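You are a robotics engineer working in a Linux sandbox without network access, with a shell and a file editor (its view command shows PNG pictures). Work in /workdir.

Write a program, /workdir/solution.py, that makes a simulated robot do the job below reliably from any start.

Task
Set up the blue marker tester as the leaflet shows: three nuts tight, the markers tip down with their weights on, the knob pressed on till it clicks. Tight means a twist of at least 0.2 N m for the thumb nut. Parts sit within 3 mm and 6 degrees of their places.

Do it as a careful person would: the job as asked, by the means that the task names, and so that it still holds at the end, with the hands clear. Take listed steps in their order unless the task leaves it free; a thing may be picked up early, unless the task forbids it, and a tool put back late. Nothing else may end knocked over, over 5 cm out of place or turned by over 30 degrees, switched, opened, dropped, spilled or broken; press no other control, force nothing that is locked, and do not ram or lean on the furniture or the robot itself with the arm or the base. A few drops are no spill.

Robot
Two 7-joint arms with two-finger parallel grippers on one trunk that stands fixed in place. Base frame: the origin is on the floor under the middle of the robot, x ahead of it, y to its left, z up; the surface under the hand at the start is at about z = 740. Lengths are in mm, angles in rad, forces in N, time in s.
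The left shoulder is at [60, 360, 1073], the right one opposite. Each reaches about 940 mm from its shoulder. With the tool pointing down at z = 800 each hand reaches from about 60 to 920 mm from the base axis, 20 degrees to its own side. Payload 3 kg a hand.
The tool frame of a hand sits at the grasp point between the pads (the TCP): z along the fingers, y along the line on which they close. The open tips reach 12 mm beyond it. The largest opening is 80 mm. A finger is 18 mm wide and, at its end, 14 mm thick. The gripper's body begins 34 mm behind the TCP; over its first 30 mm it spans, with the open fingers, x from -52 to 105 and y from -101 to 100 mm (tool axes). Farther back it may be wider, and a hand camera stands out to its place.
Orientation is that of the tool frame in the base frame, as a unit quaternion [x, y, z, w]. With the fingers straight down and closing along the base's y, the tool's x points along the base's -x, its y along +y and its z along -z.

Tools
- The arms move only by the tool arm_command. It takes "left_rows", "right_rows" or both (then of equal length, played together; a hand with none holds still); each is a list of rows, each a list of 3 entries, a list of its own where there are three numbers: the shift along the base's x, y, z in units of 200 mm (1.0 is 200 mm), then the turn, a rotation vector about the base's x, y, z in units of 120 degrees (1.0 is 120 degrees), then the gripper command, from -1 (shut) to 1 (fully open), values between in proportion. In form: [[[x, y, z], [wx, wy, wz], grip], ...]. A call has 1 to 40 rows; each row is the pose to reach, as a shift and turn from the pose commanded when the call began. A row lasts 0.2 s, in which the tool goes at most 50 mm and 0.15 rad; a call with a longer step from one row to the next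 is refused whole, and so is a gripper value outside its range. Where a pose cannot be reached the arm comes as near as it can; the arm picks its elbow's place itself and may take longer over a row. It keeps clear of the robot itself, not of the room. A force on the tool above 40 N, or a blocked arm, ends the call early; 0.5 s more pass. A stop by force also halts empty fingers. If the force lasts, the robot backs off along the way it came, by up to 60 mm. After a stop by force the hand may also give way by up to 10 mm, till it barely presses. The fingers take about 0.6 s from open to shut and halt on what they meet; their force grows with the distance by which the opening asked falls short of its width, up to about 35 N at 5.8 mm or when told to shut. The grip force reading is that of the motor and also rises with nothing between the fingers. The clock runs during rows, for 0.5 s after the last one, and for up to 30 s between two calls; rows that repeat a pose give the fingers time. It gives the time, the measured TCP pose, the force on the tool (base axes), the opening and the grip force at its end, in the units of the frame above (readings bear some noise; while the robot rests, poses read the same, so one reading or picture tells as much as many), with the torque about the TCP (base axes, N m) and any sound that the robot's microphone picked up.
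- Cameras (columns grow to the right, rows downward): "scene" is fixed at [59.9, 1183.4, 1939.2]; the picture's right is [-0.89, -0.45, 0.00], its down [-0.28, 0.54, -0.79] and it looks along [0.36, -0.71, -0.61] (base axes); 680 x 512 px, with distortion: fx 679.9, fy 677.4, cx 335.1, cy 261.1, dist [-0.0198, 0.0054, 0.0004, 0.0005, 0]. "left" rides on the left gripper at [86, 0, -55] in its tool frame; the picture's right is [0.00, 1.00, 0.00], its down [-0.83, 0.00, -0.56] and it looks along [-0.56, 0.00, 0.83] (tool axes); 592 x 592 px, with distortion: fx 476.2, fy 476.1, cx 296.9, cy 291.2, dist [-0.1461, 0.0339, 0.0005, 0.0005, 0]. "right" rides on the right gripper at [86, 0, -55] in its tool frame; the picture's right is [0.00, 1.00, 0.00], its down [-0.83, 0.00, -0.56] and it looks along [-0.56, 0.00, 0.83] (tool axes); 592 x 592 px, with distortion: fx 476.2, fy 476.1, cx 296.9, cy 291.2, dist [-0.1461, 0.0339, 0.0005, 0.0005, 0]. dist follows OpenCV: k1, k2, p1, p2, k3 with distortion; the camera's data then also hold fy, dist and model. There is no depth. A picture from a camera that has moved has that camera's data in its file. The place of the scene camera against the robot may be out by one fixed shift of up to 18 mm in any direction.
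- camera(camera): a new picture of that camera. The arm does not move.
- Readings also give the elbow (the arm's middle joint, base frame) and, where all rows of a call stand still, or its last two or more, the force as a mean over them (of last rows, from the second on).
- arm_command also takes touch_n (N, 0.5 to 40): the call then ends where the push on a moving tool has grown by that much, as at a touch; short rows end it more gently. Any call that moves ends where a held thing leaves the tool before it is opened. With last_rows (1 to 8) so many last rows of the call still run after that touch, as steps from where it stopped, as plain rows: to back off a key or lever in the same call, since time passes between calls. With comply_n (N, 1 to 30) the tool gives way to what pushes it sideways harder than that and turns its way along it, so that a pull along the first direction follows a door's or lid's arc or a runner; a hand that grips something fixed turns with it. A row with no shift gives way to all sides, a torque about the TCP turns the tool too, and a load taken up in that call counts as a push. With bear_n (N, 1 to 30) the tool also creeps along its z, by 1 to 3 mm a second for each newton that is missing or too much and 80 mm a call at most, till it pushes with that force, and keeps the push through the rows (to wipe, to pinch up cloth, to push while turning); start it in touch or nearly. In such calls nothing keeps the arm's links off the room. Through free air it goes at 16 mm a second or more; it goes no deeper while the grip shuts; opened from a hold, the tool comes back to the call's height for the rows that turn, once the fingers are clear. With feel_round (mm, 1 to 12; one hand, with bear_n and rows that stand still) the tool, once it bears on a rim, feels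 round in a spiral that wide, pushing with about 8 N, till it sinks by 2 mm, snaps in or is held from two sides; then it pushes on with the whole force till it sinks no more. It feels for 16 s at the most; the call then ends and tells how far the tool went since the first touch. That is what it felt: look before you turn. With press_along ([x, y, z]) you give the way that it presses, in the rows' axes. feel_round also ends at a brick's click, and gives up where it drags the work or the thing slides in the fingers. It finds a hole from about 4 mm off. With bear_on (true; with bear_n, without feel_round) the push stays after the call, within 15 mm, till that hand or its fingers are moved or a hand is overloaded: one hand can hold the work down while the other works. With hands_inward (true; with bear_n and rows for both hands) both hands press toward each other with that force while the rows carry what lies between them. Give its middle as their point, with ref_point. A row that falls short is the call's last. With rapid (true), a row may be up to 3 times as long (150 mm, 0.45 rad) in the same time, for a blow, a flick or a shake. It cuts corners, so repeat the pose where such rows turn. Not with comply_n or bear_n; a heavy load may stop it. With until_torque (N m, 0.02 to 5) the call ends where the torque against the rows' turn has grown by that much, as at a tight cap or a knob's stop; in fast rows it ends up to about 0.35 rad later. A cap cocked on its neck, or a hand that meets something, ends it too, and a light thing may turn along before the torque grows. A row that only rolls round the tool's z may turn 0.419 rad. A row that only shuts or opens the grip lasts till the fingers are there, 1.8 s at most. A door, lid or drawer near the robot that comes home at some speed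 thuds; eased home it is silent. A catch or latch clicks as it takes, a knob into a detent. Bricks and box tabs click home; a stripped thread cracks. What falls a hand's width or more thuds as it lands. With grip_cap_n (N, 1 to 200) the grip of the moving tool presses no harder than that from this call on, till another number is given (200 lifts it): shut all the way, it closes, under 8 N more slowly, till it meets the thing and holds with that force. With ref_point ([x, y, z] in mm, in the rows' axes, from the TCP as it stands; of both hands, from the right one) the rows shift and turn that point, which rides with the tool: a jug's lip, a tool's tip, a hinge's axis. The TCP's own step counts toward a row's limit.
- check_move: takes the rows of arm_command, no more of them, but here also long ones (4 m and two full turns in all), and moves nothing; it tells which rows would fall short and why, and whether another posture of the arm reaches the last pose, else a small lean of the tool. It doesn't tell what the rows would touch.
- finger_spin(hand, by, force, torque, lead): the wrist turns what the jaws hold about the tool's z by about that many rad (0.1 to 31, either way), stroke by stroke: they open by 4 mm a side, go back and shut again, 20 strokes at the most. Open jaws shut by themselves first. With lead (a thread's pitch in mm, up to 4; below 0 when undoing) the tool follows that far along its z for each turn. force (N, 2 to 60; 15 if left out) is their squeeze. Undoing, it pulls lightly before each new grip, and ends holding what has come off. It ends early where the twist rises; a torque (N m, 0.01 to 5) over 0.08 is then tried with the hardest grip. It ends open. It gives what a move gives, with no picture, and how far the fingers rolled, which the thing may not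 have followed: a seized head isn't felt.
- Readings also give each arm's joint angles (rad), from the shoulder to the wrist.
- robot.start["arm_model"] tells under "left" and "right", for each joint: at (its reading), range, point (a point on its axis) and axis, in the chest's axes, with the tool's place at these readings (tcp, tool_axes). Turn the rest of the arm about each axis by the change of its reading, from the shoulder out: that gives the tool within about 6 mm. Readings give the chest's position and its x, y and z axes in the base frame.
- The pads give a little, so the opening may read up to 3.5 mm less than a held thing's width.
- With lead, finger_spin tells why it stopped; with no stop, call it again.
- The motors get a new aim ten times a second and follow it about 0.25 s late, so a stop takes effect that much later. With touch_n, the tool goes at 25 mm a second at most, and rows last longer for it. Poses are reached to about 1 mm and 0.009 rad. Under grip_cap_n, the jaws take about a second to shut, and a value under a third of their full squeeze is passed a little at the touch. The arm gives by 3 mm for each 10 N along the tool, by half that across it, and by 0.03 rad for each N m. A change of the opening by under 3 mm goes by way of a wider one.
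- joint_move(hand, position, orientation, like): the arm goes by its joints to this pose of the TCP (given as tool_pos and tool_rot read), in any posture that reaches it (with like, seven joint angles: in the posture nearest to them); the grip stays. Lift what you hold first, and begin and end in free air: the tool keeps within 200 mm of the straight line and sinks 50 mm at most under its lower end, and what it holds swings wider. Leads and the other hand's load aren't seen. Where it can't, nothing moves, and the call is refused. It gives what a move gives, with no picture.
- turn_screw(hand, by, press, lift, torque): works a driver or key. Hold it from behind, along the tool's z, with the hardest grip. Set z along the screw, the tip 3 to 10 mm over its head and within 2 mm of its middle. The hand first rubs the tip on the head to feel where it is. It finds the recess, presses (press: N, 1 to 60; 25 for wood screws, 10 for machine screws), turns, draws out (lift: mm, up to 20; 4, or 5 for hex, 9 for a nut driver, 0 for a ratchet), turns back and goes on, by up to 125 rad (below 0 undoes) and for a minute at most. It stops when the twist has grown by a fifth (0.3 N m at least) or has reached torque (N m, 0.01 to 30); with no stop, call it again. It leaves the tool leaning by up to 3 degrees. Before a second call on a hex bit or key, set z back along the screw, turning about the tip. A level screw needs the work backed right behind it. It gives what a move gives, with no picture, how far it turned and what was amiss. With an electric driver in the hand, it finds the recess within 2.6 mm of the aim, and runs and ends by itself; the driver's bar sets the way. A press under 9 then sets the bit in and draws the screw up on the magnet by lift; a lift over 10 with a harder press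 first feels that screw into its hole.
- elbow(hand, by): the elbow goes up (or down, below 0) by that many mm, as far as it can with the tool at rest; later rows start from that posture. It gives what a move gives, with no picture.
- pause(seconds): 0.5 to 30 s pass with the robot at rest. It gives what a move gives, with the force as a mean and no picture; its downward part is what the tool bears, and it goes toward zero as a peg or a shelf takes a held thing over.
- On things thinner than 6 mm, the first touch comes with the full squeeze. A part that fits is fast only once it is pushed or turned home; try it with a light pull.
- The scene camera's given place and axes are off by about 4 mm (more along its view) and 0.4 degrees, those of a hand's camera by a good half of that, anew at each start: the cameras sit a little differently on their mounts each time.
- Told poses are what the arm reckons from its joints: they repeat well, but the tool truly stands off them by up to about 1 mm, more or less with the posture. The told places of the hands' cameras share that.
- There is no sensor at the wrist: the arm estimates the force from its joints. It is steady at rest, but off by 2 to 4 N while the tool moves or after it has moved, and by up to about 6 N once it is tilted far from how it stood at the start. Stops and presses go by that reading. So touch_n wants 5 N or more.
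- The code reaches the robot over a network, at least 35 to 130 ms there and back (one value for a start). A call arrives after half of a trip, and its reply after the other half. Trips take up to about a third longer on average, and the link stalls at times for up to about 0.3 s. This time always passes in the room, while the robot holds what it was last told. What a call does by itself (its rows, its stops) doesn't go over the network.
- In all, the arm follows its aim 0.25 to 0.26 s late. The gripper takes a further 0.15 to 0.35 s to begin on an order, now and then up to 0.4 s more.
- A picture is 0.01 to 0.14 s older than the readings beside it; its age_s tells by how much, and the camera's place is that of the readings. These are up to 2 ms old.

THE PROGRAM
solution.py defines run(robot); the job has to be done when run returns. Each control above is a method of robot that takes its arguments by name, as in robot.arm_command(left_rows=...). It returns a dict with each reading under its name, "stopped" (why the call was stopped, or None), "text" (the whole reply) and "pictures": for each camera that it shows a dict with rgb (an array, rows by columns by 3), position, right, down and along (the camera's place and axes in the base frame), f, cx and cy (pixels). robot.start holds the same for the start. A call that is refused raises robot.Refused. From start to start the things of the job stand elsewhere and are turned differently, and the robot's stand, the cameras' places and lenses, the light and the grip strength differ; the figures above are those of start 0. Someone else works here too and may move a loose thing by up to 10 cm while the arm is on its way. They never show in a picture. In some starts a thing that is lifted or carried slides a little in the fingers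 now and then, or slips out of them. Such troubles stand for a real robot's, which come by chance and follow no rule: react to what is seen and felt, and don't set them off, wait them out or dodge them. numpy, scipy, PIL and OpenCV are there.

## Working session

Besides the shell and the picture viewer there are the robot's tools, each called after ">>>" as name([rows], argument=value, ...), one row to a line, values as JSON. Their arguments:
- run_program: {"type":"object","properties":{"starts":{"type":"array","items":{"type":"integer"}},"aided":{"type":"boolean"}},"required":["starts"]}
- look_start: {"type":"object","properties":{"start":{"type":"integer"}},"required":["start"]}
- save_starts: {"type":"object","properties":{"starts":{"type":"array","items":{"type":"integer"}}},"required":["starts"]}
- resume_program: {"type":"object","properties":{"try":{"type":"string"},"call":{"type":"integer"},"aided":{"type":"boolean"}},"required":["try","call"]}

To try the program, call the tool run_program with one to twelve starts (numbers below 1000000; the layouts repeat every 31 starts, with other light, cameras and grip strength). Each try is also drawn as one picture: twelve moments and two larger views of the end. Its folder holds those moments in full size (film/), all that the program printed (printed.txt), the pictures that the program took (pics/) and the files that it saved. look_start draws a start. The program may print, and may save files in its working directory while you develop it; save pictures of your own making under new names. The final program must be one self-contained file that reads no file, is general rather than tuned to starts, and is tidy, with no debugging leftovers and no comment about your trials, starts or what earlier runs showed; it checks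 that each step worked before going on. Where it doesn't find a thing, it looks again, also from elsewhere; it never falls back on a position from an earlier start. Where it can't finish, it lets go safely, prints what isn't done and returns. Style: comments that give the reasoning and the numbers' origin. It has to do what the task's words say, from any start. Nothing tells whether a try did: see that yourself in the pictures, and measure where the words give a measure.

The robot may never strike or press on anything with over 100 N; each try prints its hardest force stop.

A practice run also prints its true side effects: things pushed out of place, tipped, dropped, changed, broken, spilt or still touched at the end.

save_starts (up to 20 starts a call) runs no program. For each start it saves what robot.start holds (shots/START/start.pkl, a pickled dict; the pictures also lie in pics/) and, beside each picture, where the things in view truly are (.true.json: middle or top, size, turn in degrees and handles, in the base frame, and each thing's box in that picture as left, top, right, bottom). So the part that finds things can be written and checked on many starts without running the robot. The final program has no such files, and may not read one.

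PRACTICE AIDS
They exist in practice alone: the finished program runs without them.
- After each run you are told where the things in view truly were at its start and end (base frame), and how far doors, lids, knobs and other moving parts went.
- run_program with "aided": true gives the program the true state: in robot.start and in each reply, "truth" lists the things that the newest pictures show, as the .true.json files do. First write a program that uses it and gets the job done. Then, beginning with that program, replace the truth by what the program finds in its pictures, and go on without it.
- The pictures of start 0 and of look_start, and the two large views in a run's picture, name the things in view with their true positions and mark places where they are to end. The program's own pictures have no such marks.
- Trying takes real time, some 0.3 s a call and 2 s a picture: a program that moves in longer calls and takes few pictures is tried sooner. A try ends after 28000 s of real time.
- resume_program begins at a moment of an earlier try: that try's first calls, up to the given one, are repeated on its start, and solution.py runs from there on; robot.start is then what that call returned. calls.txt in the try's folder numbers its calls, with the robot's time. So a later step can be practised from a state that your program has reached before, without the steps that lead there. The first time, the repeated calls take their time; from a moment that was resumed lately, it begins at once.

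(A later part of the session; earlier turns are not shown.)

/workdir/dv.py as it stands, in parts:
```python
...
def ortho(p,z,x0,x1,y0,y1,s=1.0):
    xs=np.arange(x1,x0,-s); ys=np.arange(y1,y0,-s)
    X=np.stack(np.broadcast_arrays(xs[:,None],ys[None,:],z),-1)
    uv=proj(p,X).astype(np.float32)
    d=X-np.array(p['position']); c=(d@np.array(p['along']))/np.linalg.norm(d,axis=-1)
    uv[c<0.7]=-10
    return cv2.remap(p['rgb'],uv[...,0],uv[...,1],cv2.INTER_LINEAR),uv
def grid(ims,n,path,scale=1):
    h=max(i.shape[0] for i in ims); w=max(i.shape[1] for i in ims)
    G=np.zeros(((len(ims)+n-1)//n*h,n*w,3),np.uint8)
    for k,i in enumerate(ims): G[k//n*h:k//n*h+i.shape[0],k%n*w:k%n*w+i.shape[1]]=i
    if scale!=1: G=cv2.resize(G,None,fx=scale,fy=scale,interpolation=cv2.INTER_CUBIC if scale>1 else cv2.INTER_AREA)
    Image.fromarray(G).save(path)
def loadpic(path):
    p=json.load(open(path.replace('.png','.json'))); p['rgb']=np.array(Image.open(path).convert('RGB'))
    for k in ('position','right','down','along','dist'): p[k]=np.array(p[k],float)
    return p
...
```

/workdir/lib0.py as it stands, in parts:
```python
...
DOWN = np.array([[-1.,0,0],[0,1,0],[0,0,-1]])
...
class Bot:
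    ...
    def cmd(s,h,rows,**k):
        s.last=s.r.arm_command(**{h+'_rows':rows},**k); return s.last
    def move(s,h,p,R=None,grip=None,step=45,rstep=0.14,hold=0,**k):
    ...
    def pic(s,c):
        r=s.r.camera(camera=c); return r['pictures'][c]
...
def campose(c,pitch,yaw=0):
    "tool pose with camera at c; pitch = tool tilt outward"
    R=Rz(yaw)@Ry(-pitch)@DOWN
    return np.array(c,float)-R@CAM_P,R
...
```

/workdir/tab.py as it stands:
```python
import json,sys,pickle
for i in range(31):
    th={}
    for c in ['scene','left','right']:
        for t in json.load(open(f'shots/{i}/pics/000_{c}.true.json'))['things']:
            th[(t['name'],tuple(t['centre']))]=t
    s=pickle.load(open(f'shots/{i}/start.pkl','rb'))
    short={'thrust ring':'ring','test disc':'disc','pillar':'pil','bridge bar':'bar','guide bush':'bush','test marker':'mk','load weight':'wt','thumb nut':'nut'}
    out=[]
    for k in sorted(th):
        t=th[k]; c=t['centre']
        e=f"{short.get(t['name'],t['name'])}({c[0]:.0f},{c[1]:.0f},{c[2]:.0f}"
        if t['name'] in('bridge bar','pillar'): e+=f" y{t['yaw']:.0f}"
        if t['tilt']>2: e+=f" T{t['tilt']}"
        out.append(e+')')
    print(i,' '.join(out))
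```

View /workdir/v/m.png

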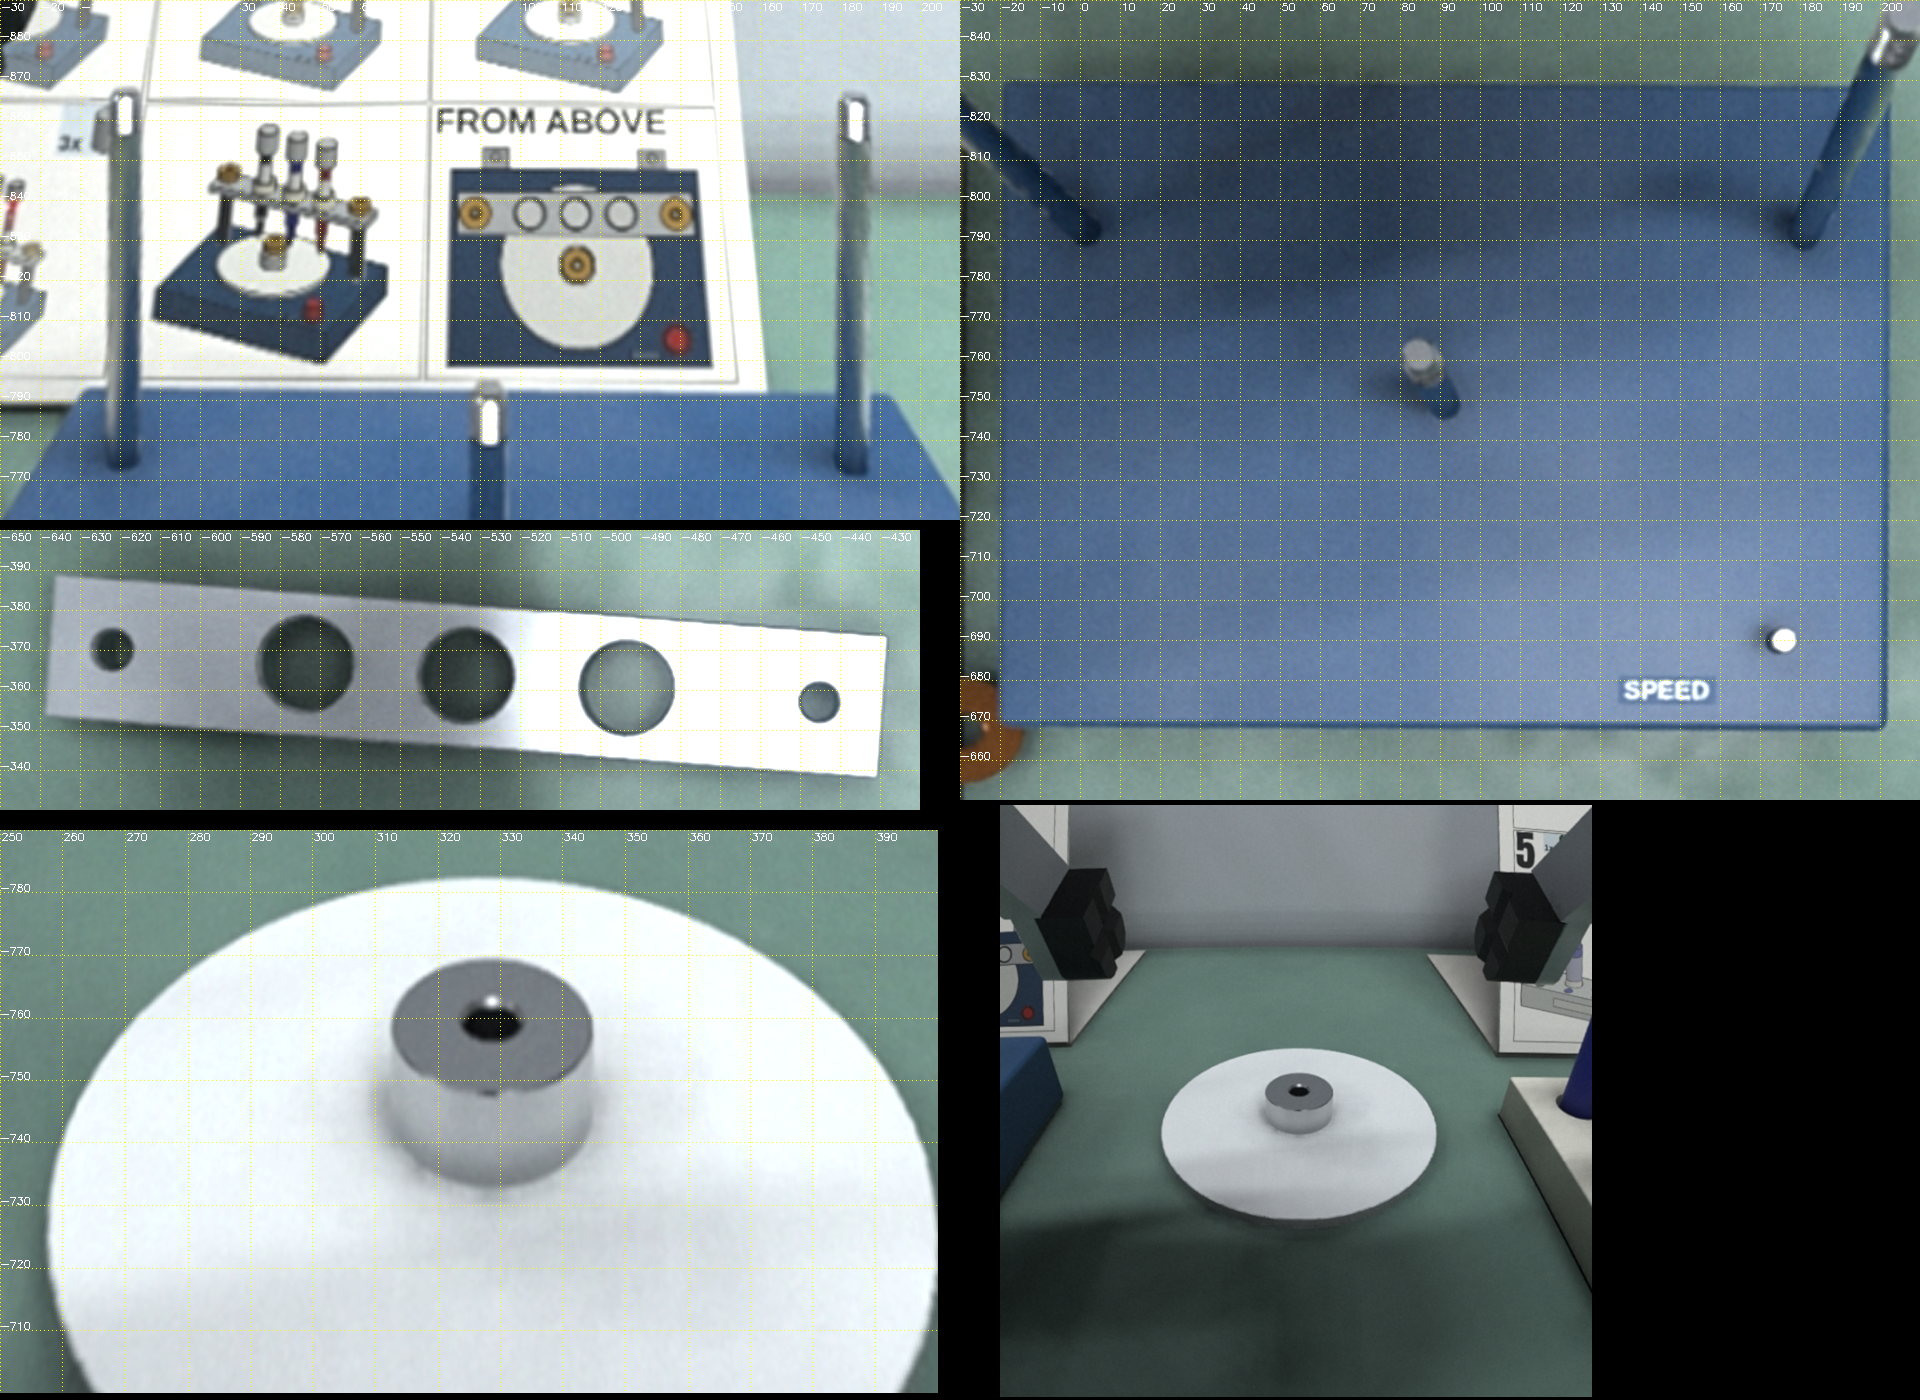

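```bash
cd /workdir
cat lib0.py > solution.py; cat >> solution.py <<'E'
def brief(r,h='right'):
    extra=[l for l in r['text'].split('\n') if not l.startswith(('left_','right_','chest','time','right joints','left joints'))]
    return f"t{r['time']} p{r[h+'_tool_pos']} F{r[h+'_contact_force']} T{r[h+'_torque']} w{r[h+'_grip_width']} g{r[h+'_finger_force']} stop={r['stopped']} {extra}"
def run(robot):
    b=Bot(robot); h='right'
    b.move('left',[400,400,1063])
    b.move(h,[550,-200,900],DOWN); print(brief(b.last))
    for i in range(4):
        b.cmd(h,[[[0,0,0],[0,0,0],1]]); print('zero',brief(b.last),b.last[h+'_tool_rot'])
    for i in range(4):
        b.cmd(h,[[[0.3/200,0,0],[0,0,0],1]]); print('0.3',brief(b.last),b.last[h+'_tool_rot'])
    for i in range(2):
        b.cmd(h,[[[0,0,0],[0,0,0],1]]*4); print('zero4',brief(b.last),b.last[h+'_tool_rot'])
    b.last=robot.pause(seconds=1); print('pause',brief(b.last))
    for i in range(6):
        b.cmd(h,[[[0,(-1)**i*0.2,0],[0,0,0],1]]); print('40',brief(b.last),b.last[h+'_tool_rot'])
    r=robot.camera(camera=h); print(r['text'], r.keys())
    print([ (t['name'],t['centre']) for t in r['truth']])
    print(robot.check_move(right_rows=[[[2,0,0],[0,0,0],1]]))
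    print(robot.check_move(right_rows=[[[0.5,0,0],[0,0,0],1]]))
    b.move(h,*campose((430,-330,1150),-18)); b.pic(h)
    b.move(h,*campose((620,-330,1150),-18)); b.pic(h)
E

```

```text
(no output)
```

>>> run_program(starts=[14], aided=true)

```text
start 14: the program ran to its end; ended at 25 s after 26 calls; force stops 0; side effects: none; picture: runs/007_start14/film.png
truly, at the start (base frame, mm): thrust ring middle [559.0, -66.0, 745.0], turned 13.0 degrees; test disc middle [701.0, -414.0, 750.0], turned -97.0 degrees; pillar middle [720.0, 66.0, 785.0], turned -90.0 degrees; pillar middle [720.0, 20.0, 785.0], turned -90.0 degrees; bridge bar middle [568.0, -204.0, 745.0], turned -88.0 degrees; guide bush middle [874.0, 50.0, 755.0], turned -175.0 degrees; test marker middle [770.0, 18.0, 820.0], turned -90.0 degrees; load weight middle [491.0, 12.0, 754.0], turned 147.0 degrees; guide bush middle [509.0, -237.0, 755.0], turned 135.0 degrees; test marker middle [770.0, -28.0, 820.0], turned -90.0 degrees; load weight middle [601.0, -163.0, 753.0], turned -96.0 degrees; guide bush middle [620.0, 152.0, 755.0], turned 28.0 degrees; test marker middle [768.0, 66.0, 820.0], turned -90.0 degrees; load weight middle [876.0, 121.0, 754.0], turned -3.0 degrees; thumb nut middle [507.0, -124.0, 747.0], turned 164.0 degrees; thumb nut middle [513.0, -323.0, 747.0], turned 135.0 degrees
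truly, at the end (base frame, mm): thrust ring middle [559.0, -66.0, 745.0], turned 13.0 degrees; test disc middle [701.0, -414.0, 750.0], turned -97.0 degrees; pillar middle [720.0, 66.0, 785.0], turned -90.0 degrees; pillar middle [720.0, 20.0, 785.0], turned -90.0 degrees; bridge bar middle [568.0, -204.0, 745.0], turned -88.0 degrees; guide bush middle [874.0, 50.0, 755.0], turned -175.0 degrees; test marker middle [770.0, 18.0, 820.0], turned -90.0 degrees; load weight middle [491.0, 12.0, 754.0], turned 147.0 degrees; guide bush middle [509.0, -237.0, 755.0], turned 135.0 degrees; test marker middle [770.0, -28.0, 820.0], turned -90.0 degrees; load weight middle [601.0, -163.0, 753.0], turned -96.0 degrees; guide bush middle [620.0, 152.0, 755.0], turned 28.0 degrees; test marker middle [768.0, 66.0, 820.0], turned -90.0 degrees; load weight middle [876.0, 121.0, 754.0], turned -3.0 degrees; thumb nut middle [507.0, -124.0, 747.0], turned 164.0 degrees; thumb nut middle [513.0, -323.0, 747.0], turned 135.0 degrees
e': 'thumb nut', 'centre': [513.0, -323.0, 747.0], 'size': [27.0, 26.0, 15.0], 'yaw': 135.0, 'tilt': 0, 'foot_top_z': [740.0, 755.0]}], 'pictures': {}}
{'stopped': None, 'text': 'every row is in reach', 'every row is in reach': '', 'truth': [{'name': 'thrust ring', 'centre': [559.0, -66.0, 745.0], 'size': [28.0, 27.0, 10.0], 'yaw': 13.0, 'tilt': 0, 'foot_top_z': [740.0, 750.0]}, {'name': 'test disc', 'centre': [701.0, -414.0, 750.0], 'size': [132.0, 132.0, 20.0], 'yaw': -97.0, 'tilt': 0, 'foot_top_z': [740.0, 760.0]}, {'name': 'pillar', 'centre': [720.0, 66.0, 785.0], 'size': [18.0, 17.0, 70.0], 'yaw': -90.0, 'tilt': 0, 'foot_top_z': [750.0, 820.0]}, {'name': 'pillar', 'centre': [720.0, 20.0, 785.0], 'size': [18.0, 17.0, 70.0], 'yaw': -90.0, 'tilt': 0, 'foot_top_z':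 [750.0, 820.0]}, {'name': 'bridge bar', 'centre': [568.0, -204.0, 745.0], 'size': [208.0, 36.0, 10.0], 'yaw': -88.0, 'tilt': 0, 'foot_top_z': [740.0, 750.0]}, {'name': 'guide bush', 'centre': [874.0, 50.0, 755.0], 'size': [28.0, 27.0, 30.0], 'yaw': -175.0, 'tilt': 0, 'foot_top_z': [740.0, 770.0]}, {'name': 'test marker', 'centre': [770.0, 18.0, 820.0], 'size': [16.0, 16.0, 132.0], 'yaw': -90.0, 'tilt': 1, 'foot_top_z': [754.0, 886.0]}, {'name': 'load weight', 'centre': [491.0, 12.0, 754.0], 'size': [26.0, 26.0, 28.0], 'yaw': 147.0, 'tilt': 0, 'foot_top_z': [740.0, 768.0]}, {'name': 'guide bush', 'centre': [509.0, -237.0, 755.0], 'size': [28.0, 27.0, 30.0], 'yaw': 135.0, 'tilt': 0, 'foot_top_z': [740.0, 770.0]}, {'name': 'test marker', 'centre': [770.0, -28.0, 820.0], 'size': [16.0, 16.0, 132.0], 'yaw': -90.0, 'tilt': 1, 'foot_top_z': [754.0, 886.0]}, {'name': 'load weight', 'centre': [601.0, -163.0, 753.0], 'size': [26.0, 26.0, 28.0], 'yaw': -96.0, 'tilt': 90, 'foot_top_z': [735.0, 771.0]}, {'name': 'guide bush', 'centre': [620.0, 152.0, 755.0], 'size': [28.0, 27.0, 30.0], 'yaw': 28.0, 'tilt': 0, 'foot_top_z': [740.0, 770.0]}, {'name': 'test marker', 'centre': [768.0, 66.0, 820.0], 'size': [16.0, 16.0, 132.0], 'yaw': -90.0, 'tilt': 1, 'foot_top_z': [754.0, 886.0]}, {'name': 'load weight', 'centre': [876.0, 121.0, 754.0], 'size': [26.0, 26.0, 28.0], 'yaw': -3.0, 'tilt': 0, 'foot_top_z': [740.0, 768.0]}, {'name': 'thumb nut', 'centre': [507.0, -124.0, 747.0], 'size': [27.0, 26.0, 15.0], 'yaw': 164.0, 'tilt': 0, 'foot_top_z': [740.0, 755.0]}, {'name': 'thumb nut', 'centre': [513.0, -323.0, 747.0], 'size': [27.0, 26.0, 15.0], 'yaw': 135.0, 'tilt': 0, 'foot_top_z': [740.0, 755.0]}], 'pictures': {}}
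```

```bash
cd /workdir; cut -c1-200 runs/007_start14/printed.txt | head -20; python3 -c "
from dv import *
fs=sorted(glob.glob('runs/007_start14/pics/*right.png'))[-2:]
grid([ortho(loadpic(f),758,380,900,-560,0)[0] for f in fs],2,'v/m.png')"
```

```text
t4.4 p[549.6, -199.7, 900.1] F[-0.6, 1.9, 1.2] T[-0.36, -0.09, 0.0] w79.9 g0.0 stop=None []
zero t5.2 p[549.6, -199.8, 899.8] F[0.4, 1.5, -0.2] T[-0.31, 0.02, 0.02] w79.9 g0.0 stop=None [] [0.0, 1.0, 0.0, 0.0]
zero t6.1 p[549.6, -199.8, 899.8] F[0.2, 0.7, -0.1] T[-0.24, -0.01, 0.0] w79.9 g0.2 stop=None [] [0.0, 1.0, 0.0, 0.0]
zero t6.9 p[549.6, -199.8, 899.8] F[-0.3, 0.7, -0.4] T[-0.24, -0.06, 0.0] w79.9 g0.0 stop=None [] [0.0, 1.0, 0.0, 0.0]
zero t7.8 p[549.6, -199.8, 899.8] F[0.7, 0.9, -0.5] T[-0.25, 0.06, -0.01] w79.9 g0.0 stop=None [] [0.0, 1.0, 0.0, 0.0]
0.3 t8.6 p[549.6, -199.8, 899.8] F[0.6, 1.1, -0.5] T[-0.26, 0.05, 0.0] w79.9 g0.0 stop=None [] [0.0, 1.0, 0.0, 0.0]
0.3 t9.4 p[550.5, -199.9, 899.7] F[-0.9, 1.5, 0.0] T[-0.37, -0.16, -0.07] w79.9 g0.1 stop=None [] [0.0, 1.0, 0.0, 0.0]
0.3 t10.3 p[550.5, -199.8, 899.7] F[-0.7, 1.9, -0.5] T[-0.41, -0.12, -0.09] w79.9 g0.1 stop=None [] [0.0, 1.0, 0.0, 0.0]
0.3 t11.1 p[551.0, -200.6, 899.7] F[-1.8, 1.0, -0.7] T[-0.34, -0.15, -0.07] w79.9 g0.1 stop=None [] [0.0, 1.0, 0.0, 0.0]
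zero4 t12.5 p[551.0, -200.5, 899.7] F[-1.4, 1.1, -0.2] T[-0.34, -0.1, -0.1] w79.9 g0.1 stop=None [] [0.0, 1.0, 0.0, 0.0]
zero4 t14.0 p[550.9, -200.5, 899.7] F[-1.5, 1.0, -0.2] T[-0.29, -0.14, -0.07] w79.9 g0.0 stop=None [] [0.0, 1.0, 0.0, 0.0]
pause t15.6 p[550.9, -200.5, 899.7] F[-0.9, 0.9, -0.2] T[-0.28, -0.05, -0.06] w79.9 g0.0 stop=None []
40 t16.4 p[551.2, -160.2, 899.4] F[-0.2, -0.9, 0.1] T[0.04, -0.22, -0.01] w79.9 g0.0 stop=None [] [0.001, 1.0, -0.001, -0.001]
40 t17.4 p[551.1, -199.8, 900.0] F[1.2, 1.7, -2.4] T[-0.22, 0.09, -0.09] w79.9 g0.0 stop=None [] [0.0, 1.0, 0.001, 0.0]
40 t18.2 p[550.9, -160.4, 899.5] F[1.1, 1.2, -0.1] T[-0.22, -0.16, -0.05] w79.9 g0.0 stop=None [] [0.001, 1.0, -0.001, -0.001]
40 t19.1 p[551.0, -200.3, 900.1] F[0.3, 2.1, 0.0] T[-0.25, 0.07, 0.1] w79.9 g0.0 stop=None [] [-0.001, 1.0, 0.001, 0.001]
40 t19.9 p[550.6, -159.8, 899.5] F[-0.4, 0.4, -0.3] T[-0.2, -0.28, 0.03] w79.9 g0.1 stop=None [] [0.0, 1.0, -0.001, -0.001]
40 t20.8 p[551.2, -200.1, 900.0] F[-0.2, 3.3, -0.4] T[-0.4, 0.02, -0.02] w79.9 g0.1 stop=None [] [0.0, 1.0, 0.001, 0.0]
taken dict_keys(['stopped', 'text', 'taken', 'truth', 'pictures'])
[('thrust ring', [559.0, -66.0, 745.0]), ('test disc', [701.0, -414.0, 750.0]), ('pillar', [720.0, 66.0, 785.0]), ('pillar', [720.0, 20.0, 785.0]), ('bridge bar', [568.0, -204.0, 745.0]), ('guide bush
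```

View /workdir/v/m.png

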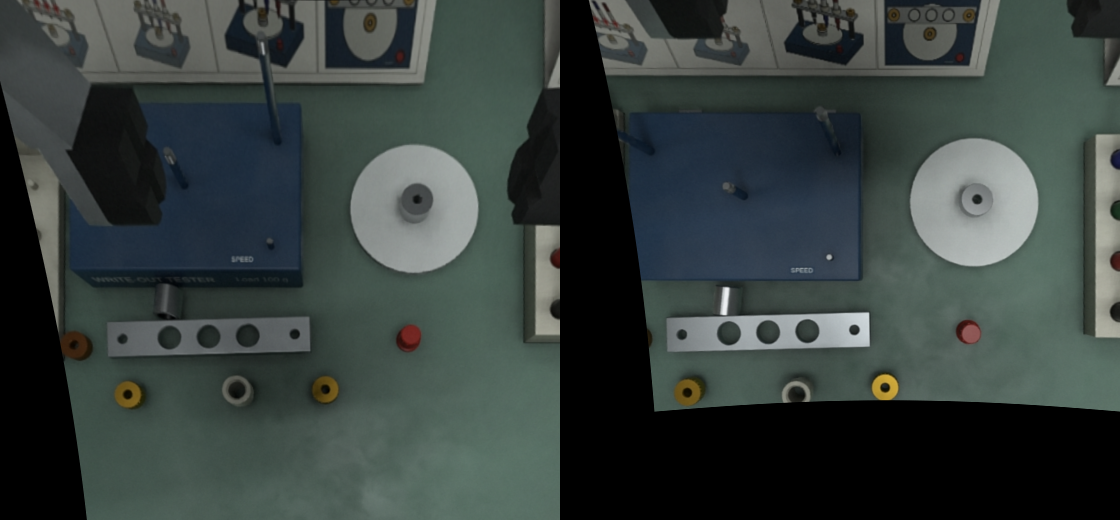

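```bash
cd /workdir; cat > lib1.py <<'E'
import numpy as np, time, pickle
from scipy.spatial.transform import Rotation as Rot
DOWN = np.array([[-1.,0,0],[0,1,0],[0,0,-1]])
def Rz(a): return Rot.from_euler('z',a,degrees=True).as_matrix()
def Ry(a): return Rot.from_euler('y',a,degrees=True).as_matrix()
def Rx(a): return Rot.from_euler('x',a,degrees=True).as_matrix()
CAM_P=np.array([86.,0,-55])
def ori(yaw=0,pitch=0): return Rz(yaw)@Ry(-pitch)@DOWN
def lookat(target,dist,pitch,yaw=0):
    R=ori(yaw,pitch); al=R@np.array([-0.5613,0,0.8277])
    return np.array(target,float)-al*dist-R@CAM_P,R
def campose(c,pitch,yaw=0):
    R=ori(yaw,pitch); return np.array(c,float)-R@CAM_P,R
SHOTS=[]
class Arm:
    def __init__(s,robot,h):
        s.r=robot; s.h=h; s.last=robot.start; s.p,s.R=s.pose(); s.w=s.last[h+'_grip_width']; s.n=0
        if s.w<78 and s.last[h+'_finger_force']>3: s.w=0
    def pose(s):
        return np.array(s.last[s.h+'_tool_pos'],float), Rot.from_quat(s.last[s.h+'_tool_rot']).as_matrix()
    def say(s,tag):
        r=s.last;h=s.h
        extra=[l for l in r['text'].split('\n') if not l.startswith(('left_','right_','chest','time','right joints','left joints','truth'))]
        print(f"{tag}: t{r['time']} p{r[h+'_tool_pos']} F{r[h+'_contact_force']} T{r[h+'_torque']} w{r[h+'_grip_width']} g{r[h+'_finger_force']} stop={r['stopped']} {extra or ''}")
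    def move(s,p=None,R=None,w=None,step=45,rstep=0.14,hold=0,tag=None,**k):
        if p is None: p=s.p
        if R is None: R=s.R
        if w is not None: s.w=w
        d=np.array(p,float)-s.p; rv=Rot.from_matrix(R@s.R.T).as_rotvec()
        n=int(max(1,np.ceil(np.linalg.norm(d)/step),np.ceil(np.linalg.norm(rv)/rstep)))
        rows=[[list(map(float,d*i/n/200)),list(map(float,rv*i/n/np.radians(120))),s.w/40-1] for i in range(1,n+1)]
        rows+=[rows[-1]]*hold
        s.last=s.r.arm_command(**{s.h+'_rows':rows},**k)
        s.p,s.R=np.array(p,float),R
        if s.last['stopped'] or 'bear_n' in k or 'out of reach' in s.last['text']:
            s.p,s.R=s.pose(); tag=tag or 'STOP'
        if tag: s.say(tag)
        return s.last
    def up(s,dz,**k): return s.move(s.p+[0,0,dz],**k)
    def z(s,z,**k): return s.move([s.p[0],s.p[1],z],**k)
    def snap(s,tag):
        r=s.r.camera(camera=s.h)
        SHOTS.append(dict(tag=tag,hand=s.h,pic=r['pictures'][s.h],truth=r.get('truth'),state={k:v for k,v in s.last.items() if k not in('pictures','truth')}))
        pickle.dump(SHOTS,open('shots.pkl','wb'))
        return r
    def truth(s,name):
        print('   truth',[(t['name'],t['centre'],t['tilt'],t['yaw']) for t in SHOTS[-1]['truth'] if name in t['name']])
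    def pick(s,p,R,w0,tag,hi=920):
        s.z(max(hi,s.p[2])); s.move([p[0],p[1],hi],R,w=w0); s.z(p[2]+60); s.snap(tag+'_pre'); s.z(p[2],step=20,hold=1)
        s.move(w=0,tag=tag+' grip'); s.z(hi,step=30); s.snap(tag+'_held')
E
cat lib1.py > solution.py; cat >> solution.py <<'E'
def run(robot):
    L,A=Arm(robot,'left'),Arm(robot,'right')
    L.move([400,400,1063])
    T=np.array([700.,-190,776])
    # knob
    A.pick([565,-409,753.5],DOWN,45,'knob')
    A.move([642,-272,920],ori(0)); A.z(776+10+13.5+6); A.snap('knob_hover'); A.truth('knob')
    A.up(-14,step=3,touch_n=6,tag='touch')
    A.move(hold=3,bear_n=20,feel_round=4,tag='feel')
    A.snap('knob_on');A.truth('knob')
    A.move(w=45,tag='open'); A.z(920); A.snap('knob_after');A.truth('knob')
    # ring
    A.pick([559,-66,752.5],DOWN,45,'ring')
    A.move([700,-190,920],ori(90)); A.z(816+12.5+5); A.snap('ring_hover'); A.truth('ring')
    A.z(786,step=4,touch_n=6,tag='touch')
    A.snap('ring_on');A.truth('ring')
    A.move(w=45,tag='open'); A.z(920); A.snap('ring_after');A.truth('ring')
    # disc
    A.pick([701,-414,757],ori(90),50,'disc',hi=930)
    A.move([700,-190,930],ori(90)); A.z(816+17+5); A.snap('disc_hover'); A.truth('disc')
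    A.z(800,step=4,touch_n=6,tag='touch')
    A.snap('disc_on');A.truth('disc')
    A.move(w=50,tag='open'); A.z(920); A.snap('disc_after');A.truth('disc')
    # nut
    A.pick([513,-323,753],ori(0),45,'nut')
    A.move([700,-190,920],ori(90)); A.z(816+13+5); A.snap('nut_hover'); A.truth('nut')
    A.z(815,step=3,touch_n=6,tag='touch')
    A.snap('nut_on');A.truth('nut')
E

```

```text
(no output)
```

>>> run_program(starts=[14], aided=true)

```text
start 14: the program ran to its end; ended at 78 s after 63 calls; force stops 1, the hardest at 40 N; side effects: tester nut is still touched; picture: runs/008_start14/film.png
truly, at the start (base frame, mm): thrust ring middle [559.0, -66.0, 745.0], turned 13.0 degrees; test disc middle [701.0, -414.0, 750.0], turned -97.0 degrees; pillar middle [720.0, 66.0, 785.0], turned -90.0 degrees; pillar middle [720.0, 20.0, 785.0], turned -90.0 degrees; bridge bar middle [568.0, -204.0, 745.0], turned -88.0 degrees; guide bush middle [874.0, 50.0, 755.0], turned -175.0 degrees; test marker middle [770.0, 18.0, 820.0], turned -90.0 degrees; load weight middle [491.0, 12.0, 754.0], turned 147.0 degrees; guide bush middle [509.0, -237.0, 755.0], turned 135.0 degrees; test marker middle [770.0, -28.0, 820.0], turned -90.0 degrees; load weight middle [601.0, -163.0, 753.0], turned -96.0 degrees; guide bush middle [620.0, 152.0, 755.0], turned 28.0 degrees; test marker middle [768.0, 66.0, 820.0], turned -90.0 degrees; load weight middle [876.0, 121.0, 754.0], turned -3.0 degrees; thumb nut middle [507.0, -124.0, 747.0], turned 164.0 degrees; thumb nut middle [513.0, -323.0, 747.0], turned 135.0 degrees
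truly, at the end (base frame, mm): thrust ring middle [559.0, -66.0, 745.0], turned 13.0 degrees; test disc middle [700.0, -190.0, 790.0], turned -96.0 degrees; pillar middle [720.0, 66.0, 785.0], turned -90.0 degrees; pillar middle [720.0, 20.0, 785.0], turned -90.0 degrees; bridge bar middle [568.0, -204.0, 745.0], turned -88.0 degrees; guide bush middle [874.0, 50.0, 755.0], turned -175.0 degrees; test marker middle [770.0, 19.0, 820.0], turned -90.0 degrees; load weight middle [491.0, 12.0, 754.0], turned 147.0 degrees; guide bush middle [509.0, -237.0, 755.0], turned 135.0 degrees; test marker middle [770.0, -27.0, 820.0], turned -90.0 degrees; load weight middle [601.0, -163.0, 753.0], turned -96.0 degrees; guide bush middle [620.0, 152.0, 755.0], turned 28.0 degrees; test marker middle [769.0, 66.0, 820.0], turned -90.0 degrees; load weight middle [876.0, 121.0, 754.0], turned -3.0 degrees; thumb nut middle [507.0, -124.0, 747.0], turned 164.0 degrees; thumb nut middle [700.0, -190.0, 825.0], turned -133.0 degrees
ed in row 4 (right hand): the force on the tool passed its limit at 40 N (the readings are from after the stop); the commanded pose is now the measured one']
ring grip: t33.6 p[560.1, -65.0, 768.4] F[-0.5, 1.3, 0.3] T[-0.2, -0.05, -0.13] w0.0 g24.3 stop=None ['stops so far: 1, the hardest at 40 N']
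   truth [('thrust ring', [559.0, -66.0, 745.0], 0, 13.0)]
touch: t41.2 p[700.2, -189.7, 832.3] F[-0.9, 0.7, 0.9] T[-0.11, -0.08, 0.1] w0.0 g24.1 stop=stopped in row 3 (right hand): the force on the tool changed by as much as was asked; the commanded pose now lies on the row's line, as far along as the tool got ['stops so far: 1, the hardest at 40 N', "stopped in row 3 (right hand): the force on the tool changed by as much as was asked; the commanded pose now lies on the row's line, as far along as the tool got"]
   truth [('thrust ring', [559.0, -66.0, 745.0], 0, 13.0)]
open: t42.8 p[700.4, -189.8, 832.3] F[-1.0, 0.7, 0.7] T[-0.11, -0.11, 0.08] w45.2 g0.0 stop=None ['stops so far: 1, the hardest at 40 N']
   truth [('thrust ring', [559.0, -66.0, 745.0], 0, 13.0)]
disc grip: t51.1 p[701.2, -413.6, 758.1] F[0.1, 1.0, 3.8] T[-0.04, -0.07, 0.07] w30.9 g31.9 stop=None ['stops so far: 1, the hardest at 40 N']
   truth [('test disc', [701.0, -190.0, 830.0], 0, -96.0)]
touch: t58.7 p[700.4, -189.6, 799.6] F[-1.1, 3.2, -1.9] T[-0.22, -0.26, -0.04] w30.9 g32.0 stop=None ['stops so far: 1, the hardest at 40 N']
   truth [('test disc', [700.0, -190.0, 791.0], 0, -96.0)]
open: t60.1 p[700.4, -189.7, 799.8] F[-0.4, 0.5, -0.6] T[-0.08, -0.27, -0.05] w50.0 g0.0 stop=None ['stops so far: 1, the hardest at 40 N']
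   truth [('test disc', [700.0, -190.0, 790.0], 0, -96.0)]
nut grip: t69.7 p[512.7, -322.5, 752.5] F[-0.7, 1.3, -0.6] T[-0.15, -0.19, -0.08] w25.8 g32.2 stop=None ['stops so far: 1, the hardest at 40 N']
   truth [('thumb nut', [507.0, -124.0, 747.0], 0, 164.0), ('thumb nut', [700.0, -190.0, 829.0], 0, -134.0)]
touch: t77.3 p[699.8, -190.0, 830.0] F[0.7, 1.7, 0.9] T[-0.21, 0.07, 0.14] w25.8 g32.4 stop=stopped in row 3 (right hand): the force on the tool changed by as much as was asked; the commanded pose now lies on the row's line, as far along as the tool got ['stops so far: 1, the hardest at 40 N', "stopped in row 3 (right hand): the force on the tool changed by as much as was asked; the commanded pose now lies on the row's line, as far along as the tool got"]
   truth [('thumb nut', [507.0, -124.0, 747.0], 0, 164.0), ('thumb nut', [700.0, -190.0, 825.0], 0, -133.0)]
```

```bash
cd /workdir; cut -c1-330 runs/008_start14/printed.txt; tail -3 runs/008_start14/calls.txt; python3 -c "
from dv import *
S=pickle.load(open('runs/008_start14/shots.pkl','rb'))
grid([s['pic']['rgb'][::-1,::-1][:400,96:496] for s in S if not s['tag'].endswith('pre')],4,'v/m.png')"
```

```text
knob grip: t10.2 p[565.2, -409.1, 752.7] F[-0.3, 2.0, 1.5] T[-0.17, -0.13, 0.08] w22.4 g32.1 stop=None 
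   truth []
touch: t16.7 p[642.2, -272.1, 792.6] F[-0.1, 0.1, 4.0] T[-0.26, -0.05, 0.27] w22.4 g32.7 stop=None ['heard: snap']
feel: t23.6 p[642.2, -272.1, 792.3] F[0.1, 1.2, 2.2] T[-0.28, 0.0, 0.28] w22.4 g32.4 stop=stopped in row 4 (right hand): it sank and bears again, or is held from two sides; the commanded pose is now the measured one ['the right tool went since the first touch: [-0.1, 0.0, -0.3]', 'stopped in row 4 (right hand): it sank and bears
   truth []
open: t25.0 p[642.1, -272.1, 792.3] F[-0.3, 1.7, 0.9] T[-0.25, 0.02, 0.23] w45.2 g0.0 stop=None 
   truth []
STOP: t31.8 p[559.5, -65.9, 768.2] F[-4.1, -1.0, 3.0] T[-0.06, -0.08, 0.0] w45.2 g0.1 stop=stopped in row 4 (right hand): the force on the tool passed its limit at 40 N (the readings are from after the stop); the commanded pose is now the measured one ['stops so far: 1, the hardest at 40 N', 'stopped in row 4 (right hand): the f
ring grip: t33.6 p[560.1, -65.0, 768.4] F[-0.5, 1.3, 0.3] T[-0.2, -0.05, -0.13] w0.0 g24.3 stop=None ['stops so far: 1, the hardest at 40 N']
   truth [('thrust ring', [559.0, -66.0, 745.0], 0, 13.0)]
touch: t41.2 p[700.2, -189.7, 832.3] F[-0.9, 0.7, 0.9] T[-0.11, -0.08, 0.1] w0.0 g24.1 stop=stopped in row 3 (right hand): the force on the tool changed by as much as was asked; the commanded pose now lies on the row's line, as far along as the tool got ['stops so far: 1, the hardest at 40 N', "stopped in row 3 (right hand): the
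   truth [('thrust ring', [559.0, -66.0, 745.0], 0, 13.0)]
open: t42.8 p[700.4, -189.8, 832.3] F[-1.0, 0.7, 0.7] T[-0.11, -0.11, 0.08] w45.2 g0.0 stop=None ['stops so far: 1, the hardest at 40 N']
   truth [('thrust ring', [559.0, -66.0, 745.0], 0, 13.0)]
disc grip: t51.1 p[701.2, -413.6, 758.1] F[0.1, 1.0, 3.8] T[-0.04, -0.07, 0.07] w30.9 g31.9 stop=None ['stops so far: 1, the hardest at 40 N']
   truth [('test disc', [701.0, -190.0, 830.0], 0, -96.0)]
touch: t58.7 p[700.4, -189.6, 799.6] F[-1.1, 3.2, -1.9] T[-0.22, -0.26, -0.04] w30.9 g32.0 stop=None ['stops so far: 1, the hardest at 40 N']
   truth [('test disc', [700.0, -190.0, 791.0], 0, -96.0)]
open: t60.1 p[700.4, -189.7, 799.8] F[-0.4, 0.5, -0.6] T[-0.08, -0.27, -0.05] w50.0 g0.0 stop=None ['stops so far: 1, the hardest at 40 N']
   truth [('test disc', [700.0, -190.0, 790.0], 0, -96.0)]
nut grip: t69.7 p[512.7, -322.5, 752.5] F[-0.7, 1.3, -0.6] T[-0.15, -0.19, -0.08] w25.8 g32.2 stop=None ['stops so far: 1, the hardest at 40 N']
   truth [('thumb nut', [507.0, -124.0, 747.0], 0, 164.0), ('thumb nut', [700.0, -190.0, 829.0], 0, -134.0)]
touch: t77.3 p[699.8, -190.0, 830.0] F[0.7, 1.7, 0.9] T[-0.21, 0.07, 0.14] w25.8 g32.4 stop=stopped in row 3 (right hand): the force on the tool changed by as much as was asked; the commanded pose now lies on the row's line, as far along as the tool got ['stops so far: 1, the hardest at 40 N', "stopped in row 3 (right hand): the
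   truth [('thumb nut', [507.0, -124.0, 747.0], 0, 164.0), ('thumb nut', [700.0, -190.0, 825.0], 0, -133.0)]
61 76.1 s camera
62 77.3 s arm_command
63 77.5 s camera
```

View /workdir/v/m.png

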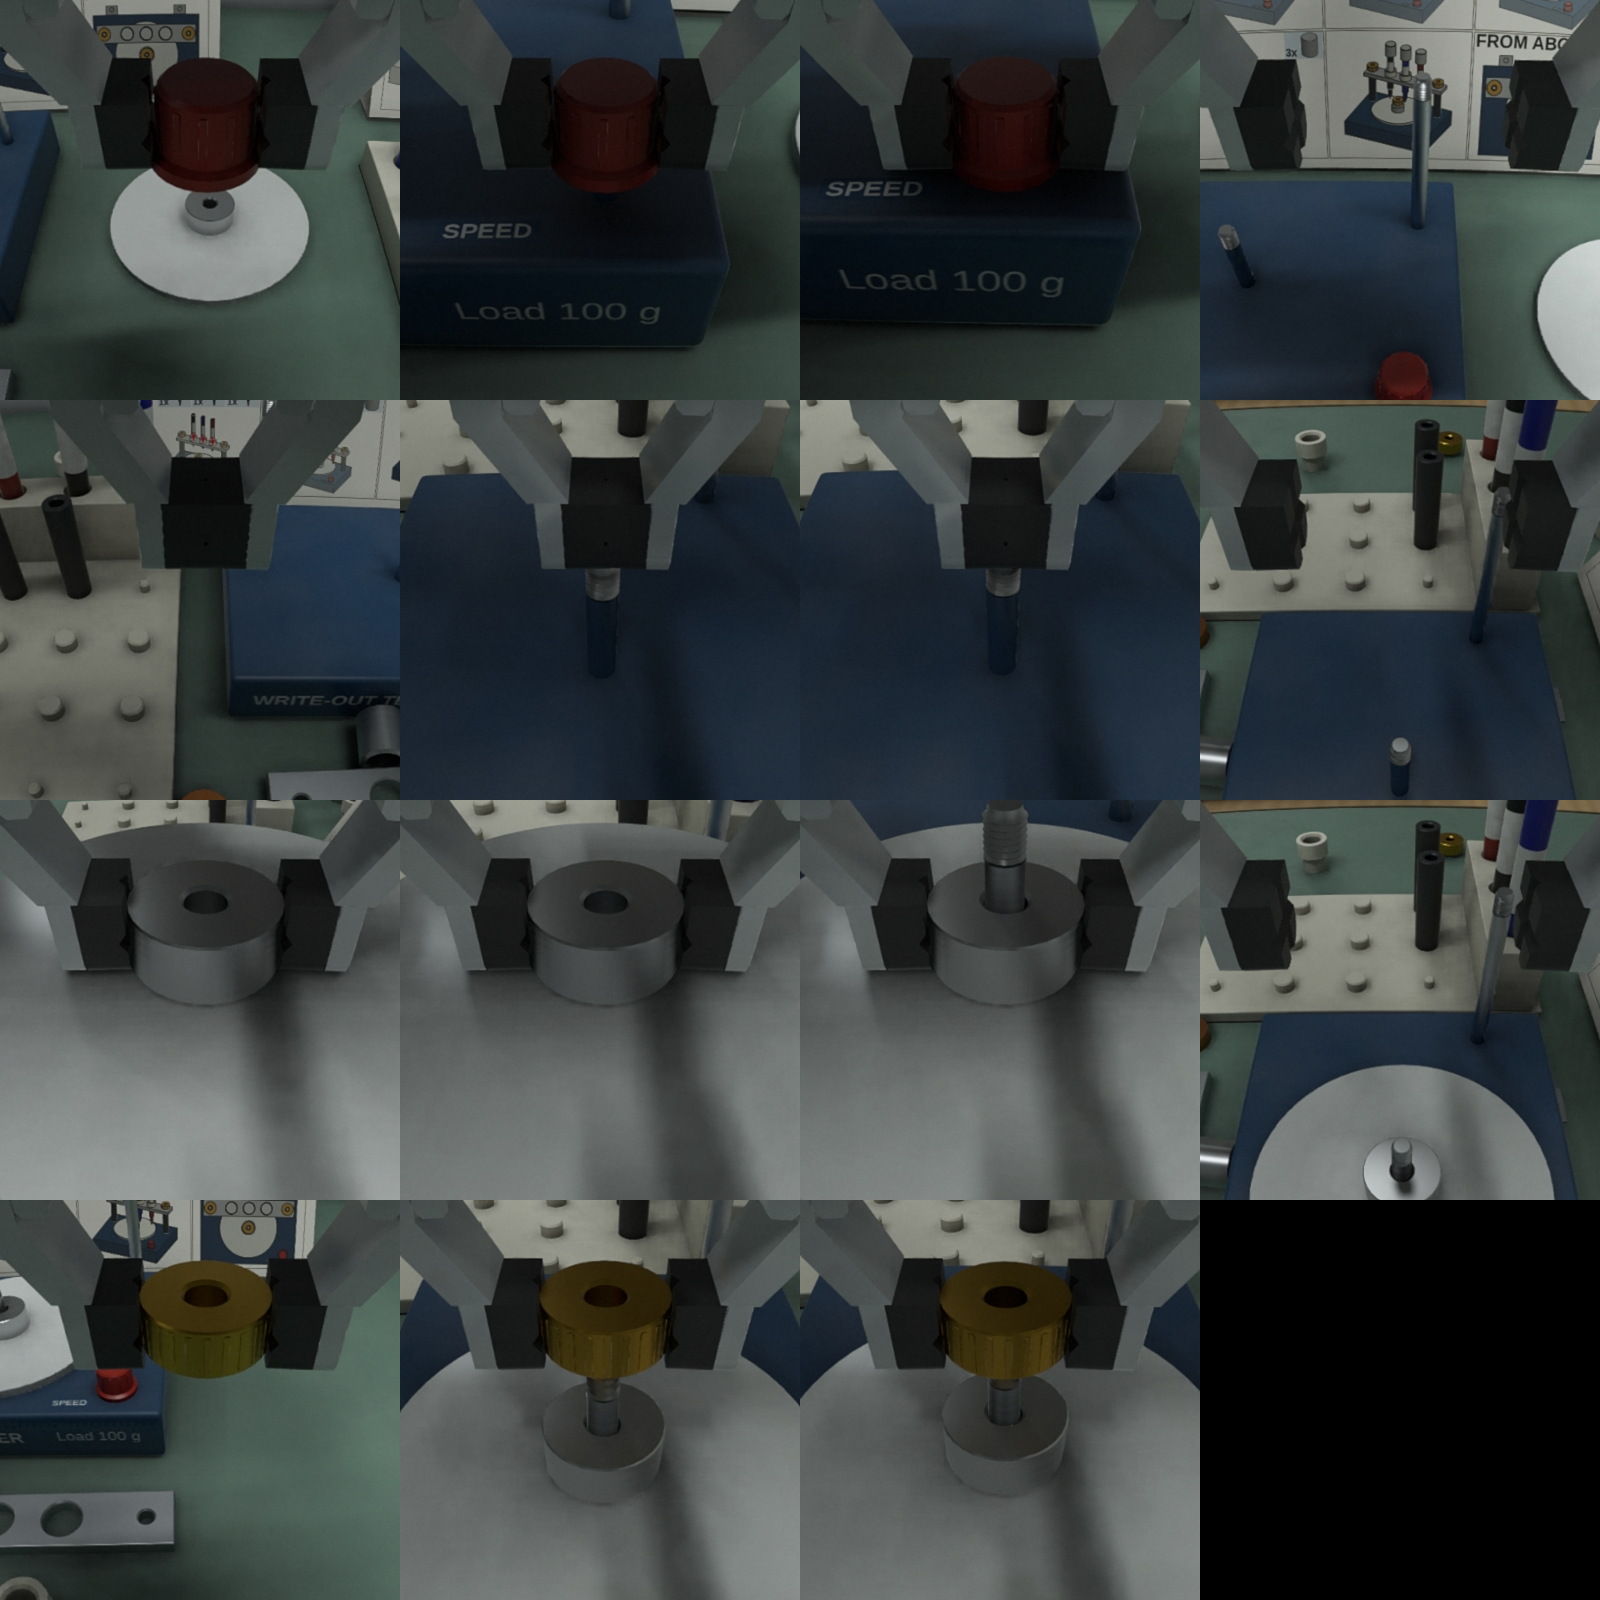

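```bash
cd /workdir; python3 - <<'E'
s=open('lib1.py').read()
s=s.replace("'left joints','truth'))]","'left joints','truth','stopped in','stops so'))]").replace("stop={r['stopped']}","stop={(r['stopped'] or '')[:100]}")
open('lib1.py','w').write(s)
E
cat lib1.py > solution.py; cat >> solution.py <<'E'
def spin(A,tag,**k):
    A.last=A.r.finger_spin(hand=A.h,**k); A.say(tag); A.p,A.R=A.pose(); A.w=A.last[A.h+'_grip_width']
    print('   yaw',np.degrees(Rot.from_matrix(A.R@DOWN.T).as_rotvec()).round(1))
def run(robot):
    L,A=Arm(robot,'left'),Arm(robot,'right')
    L.move([400,400,1063])
    A.pick([559,-66,753],ori(90),42,'ring')
    A.move([700,-190,920],ori(90)); A.z(821+13+5); A.snap('ring_hover'); A.truth('ring')
    A.z(794,step=4,touch_n=6,tag='touch')
    A.move(w=45); A.z(920); A.snap('ring_after');A.truth('ring')
    A.pick([701,-414,757.5],ori(90),50,'disc',hi=930)
    A.move([700,-190,930],ori(90)); A.z(821+17+5)
    A.z(805,step=4,touch_n=6,tag='touch')
    A.move(w=50); A.z(920); A.snap('disc_after');A.truth('disc')
    A.pick([513,-323,753],ori(0),45,'nut')
    A.move([700,-190,920],ori(90)); A.z(821+13+5)
    A.z(815,step=3,touch_n=6,tag='touch')
    spin(A,'spin',by=3,lead=1.25,torque=0.3); A.snap('nut_spin');A.truth('nut')
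E

```

```text
(no output)
```

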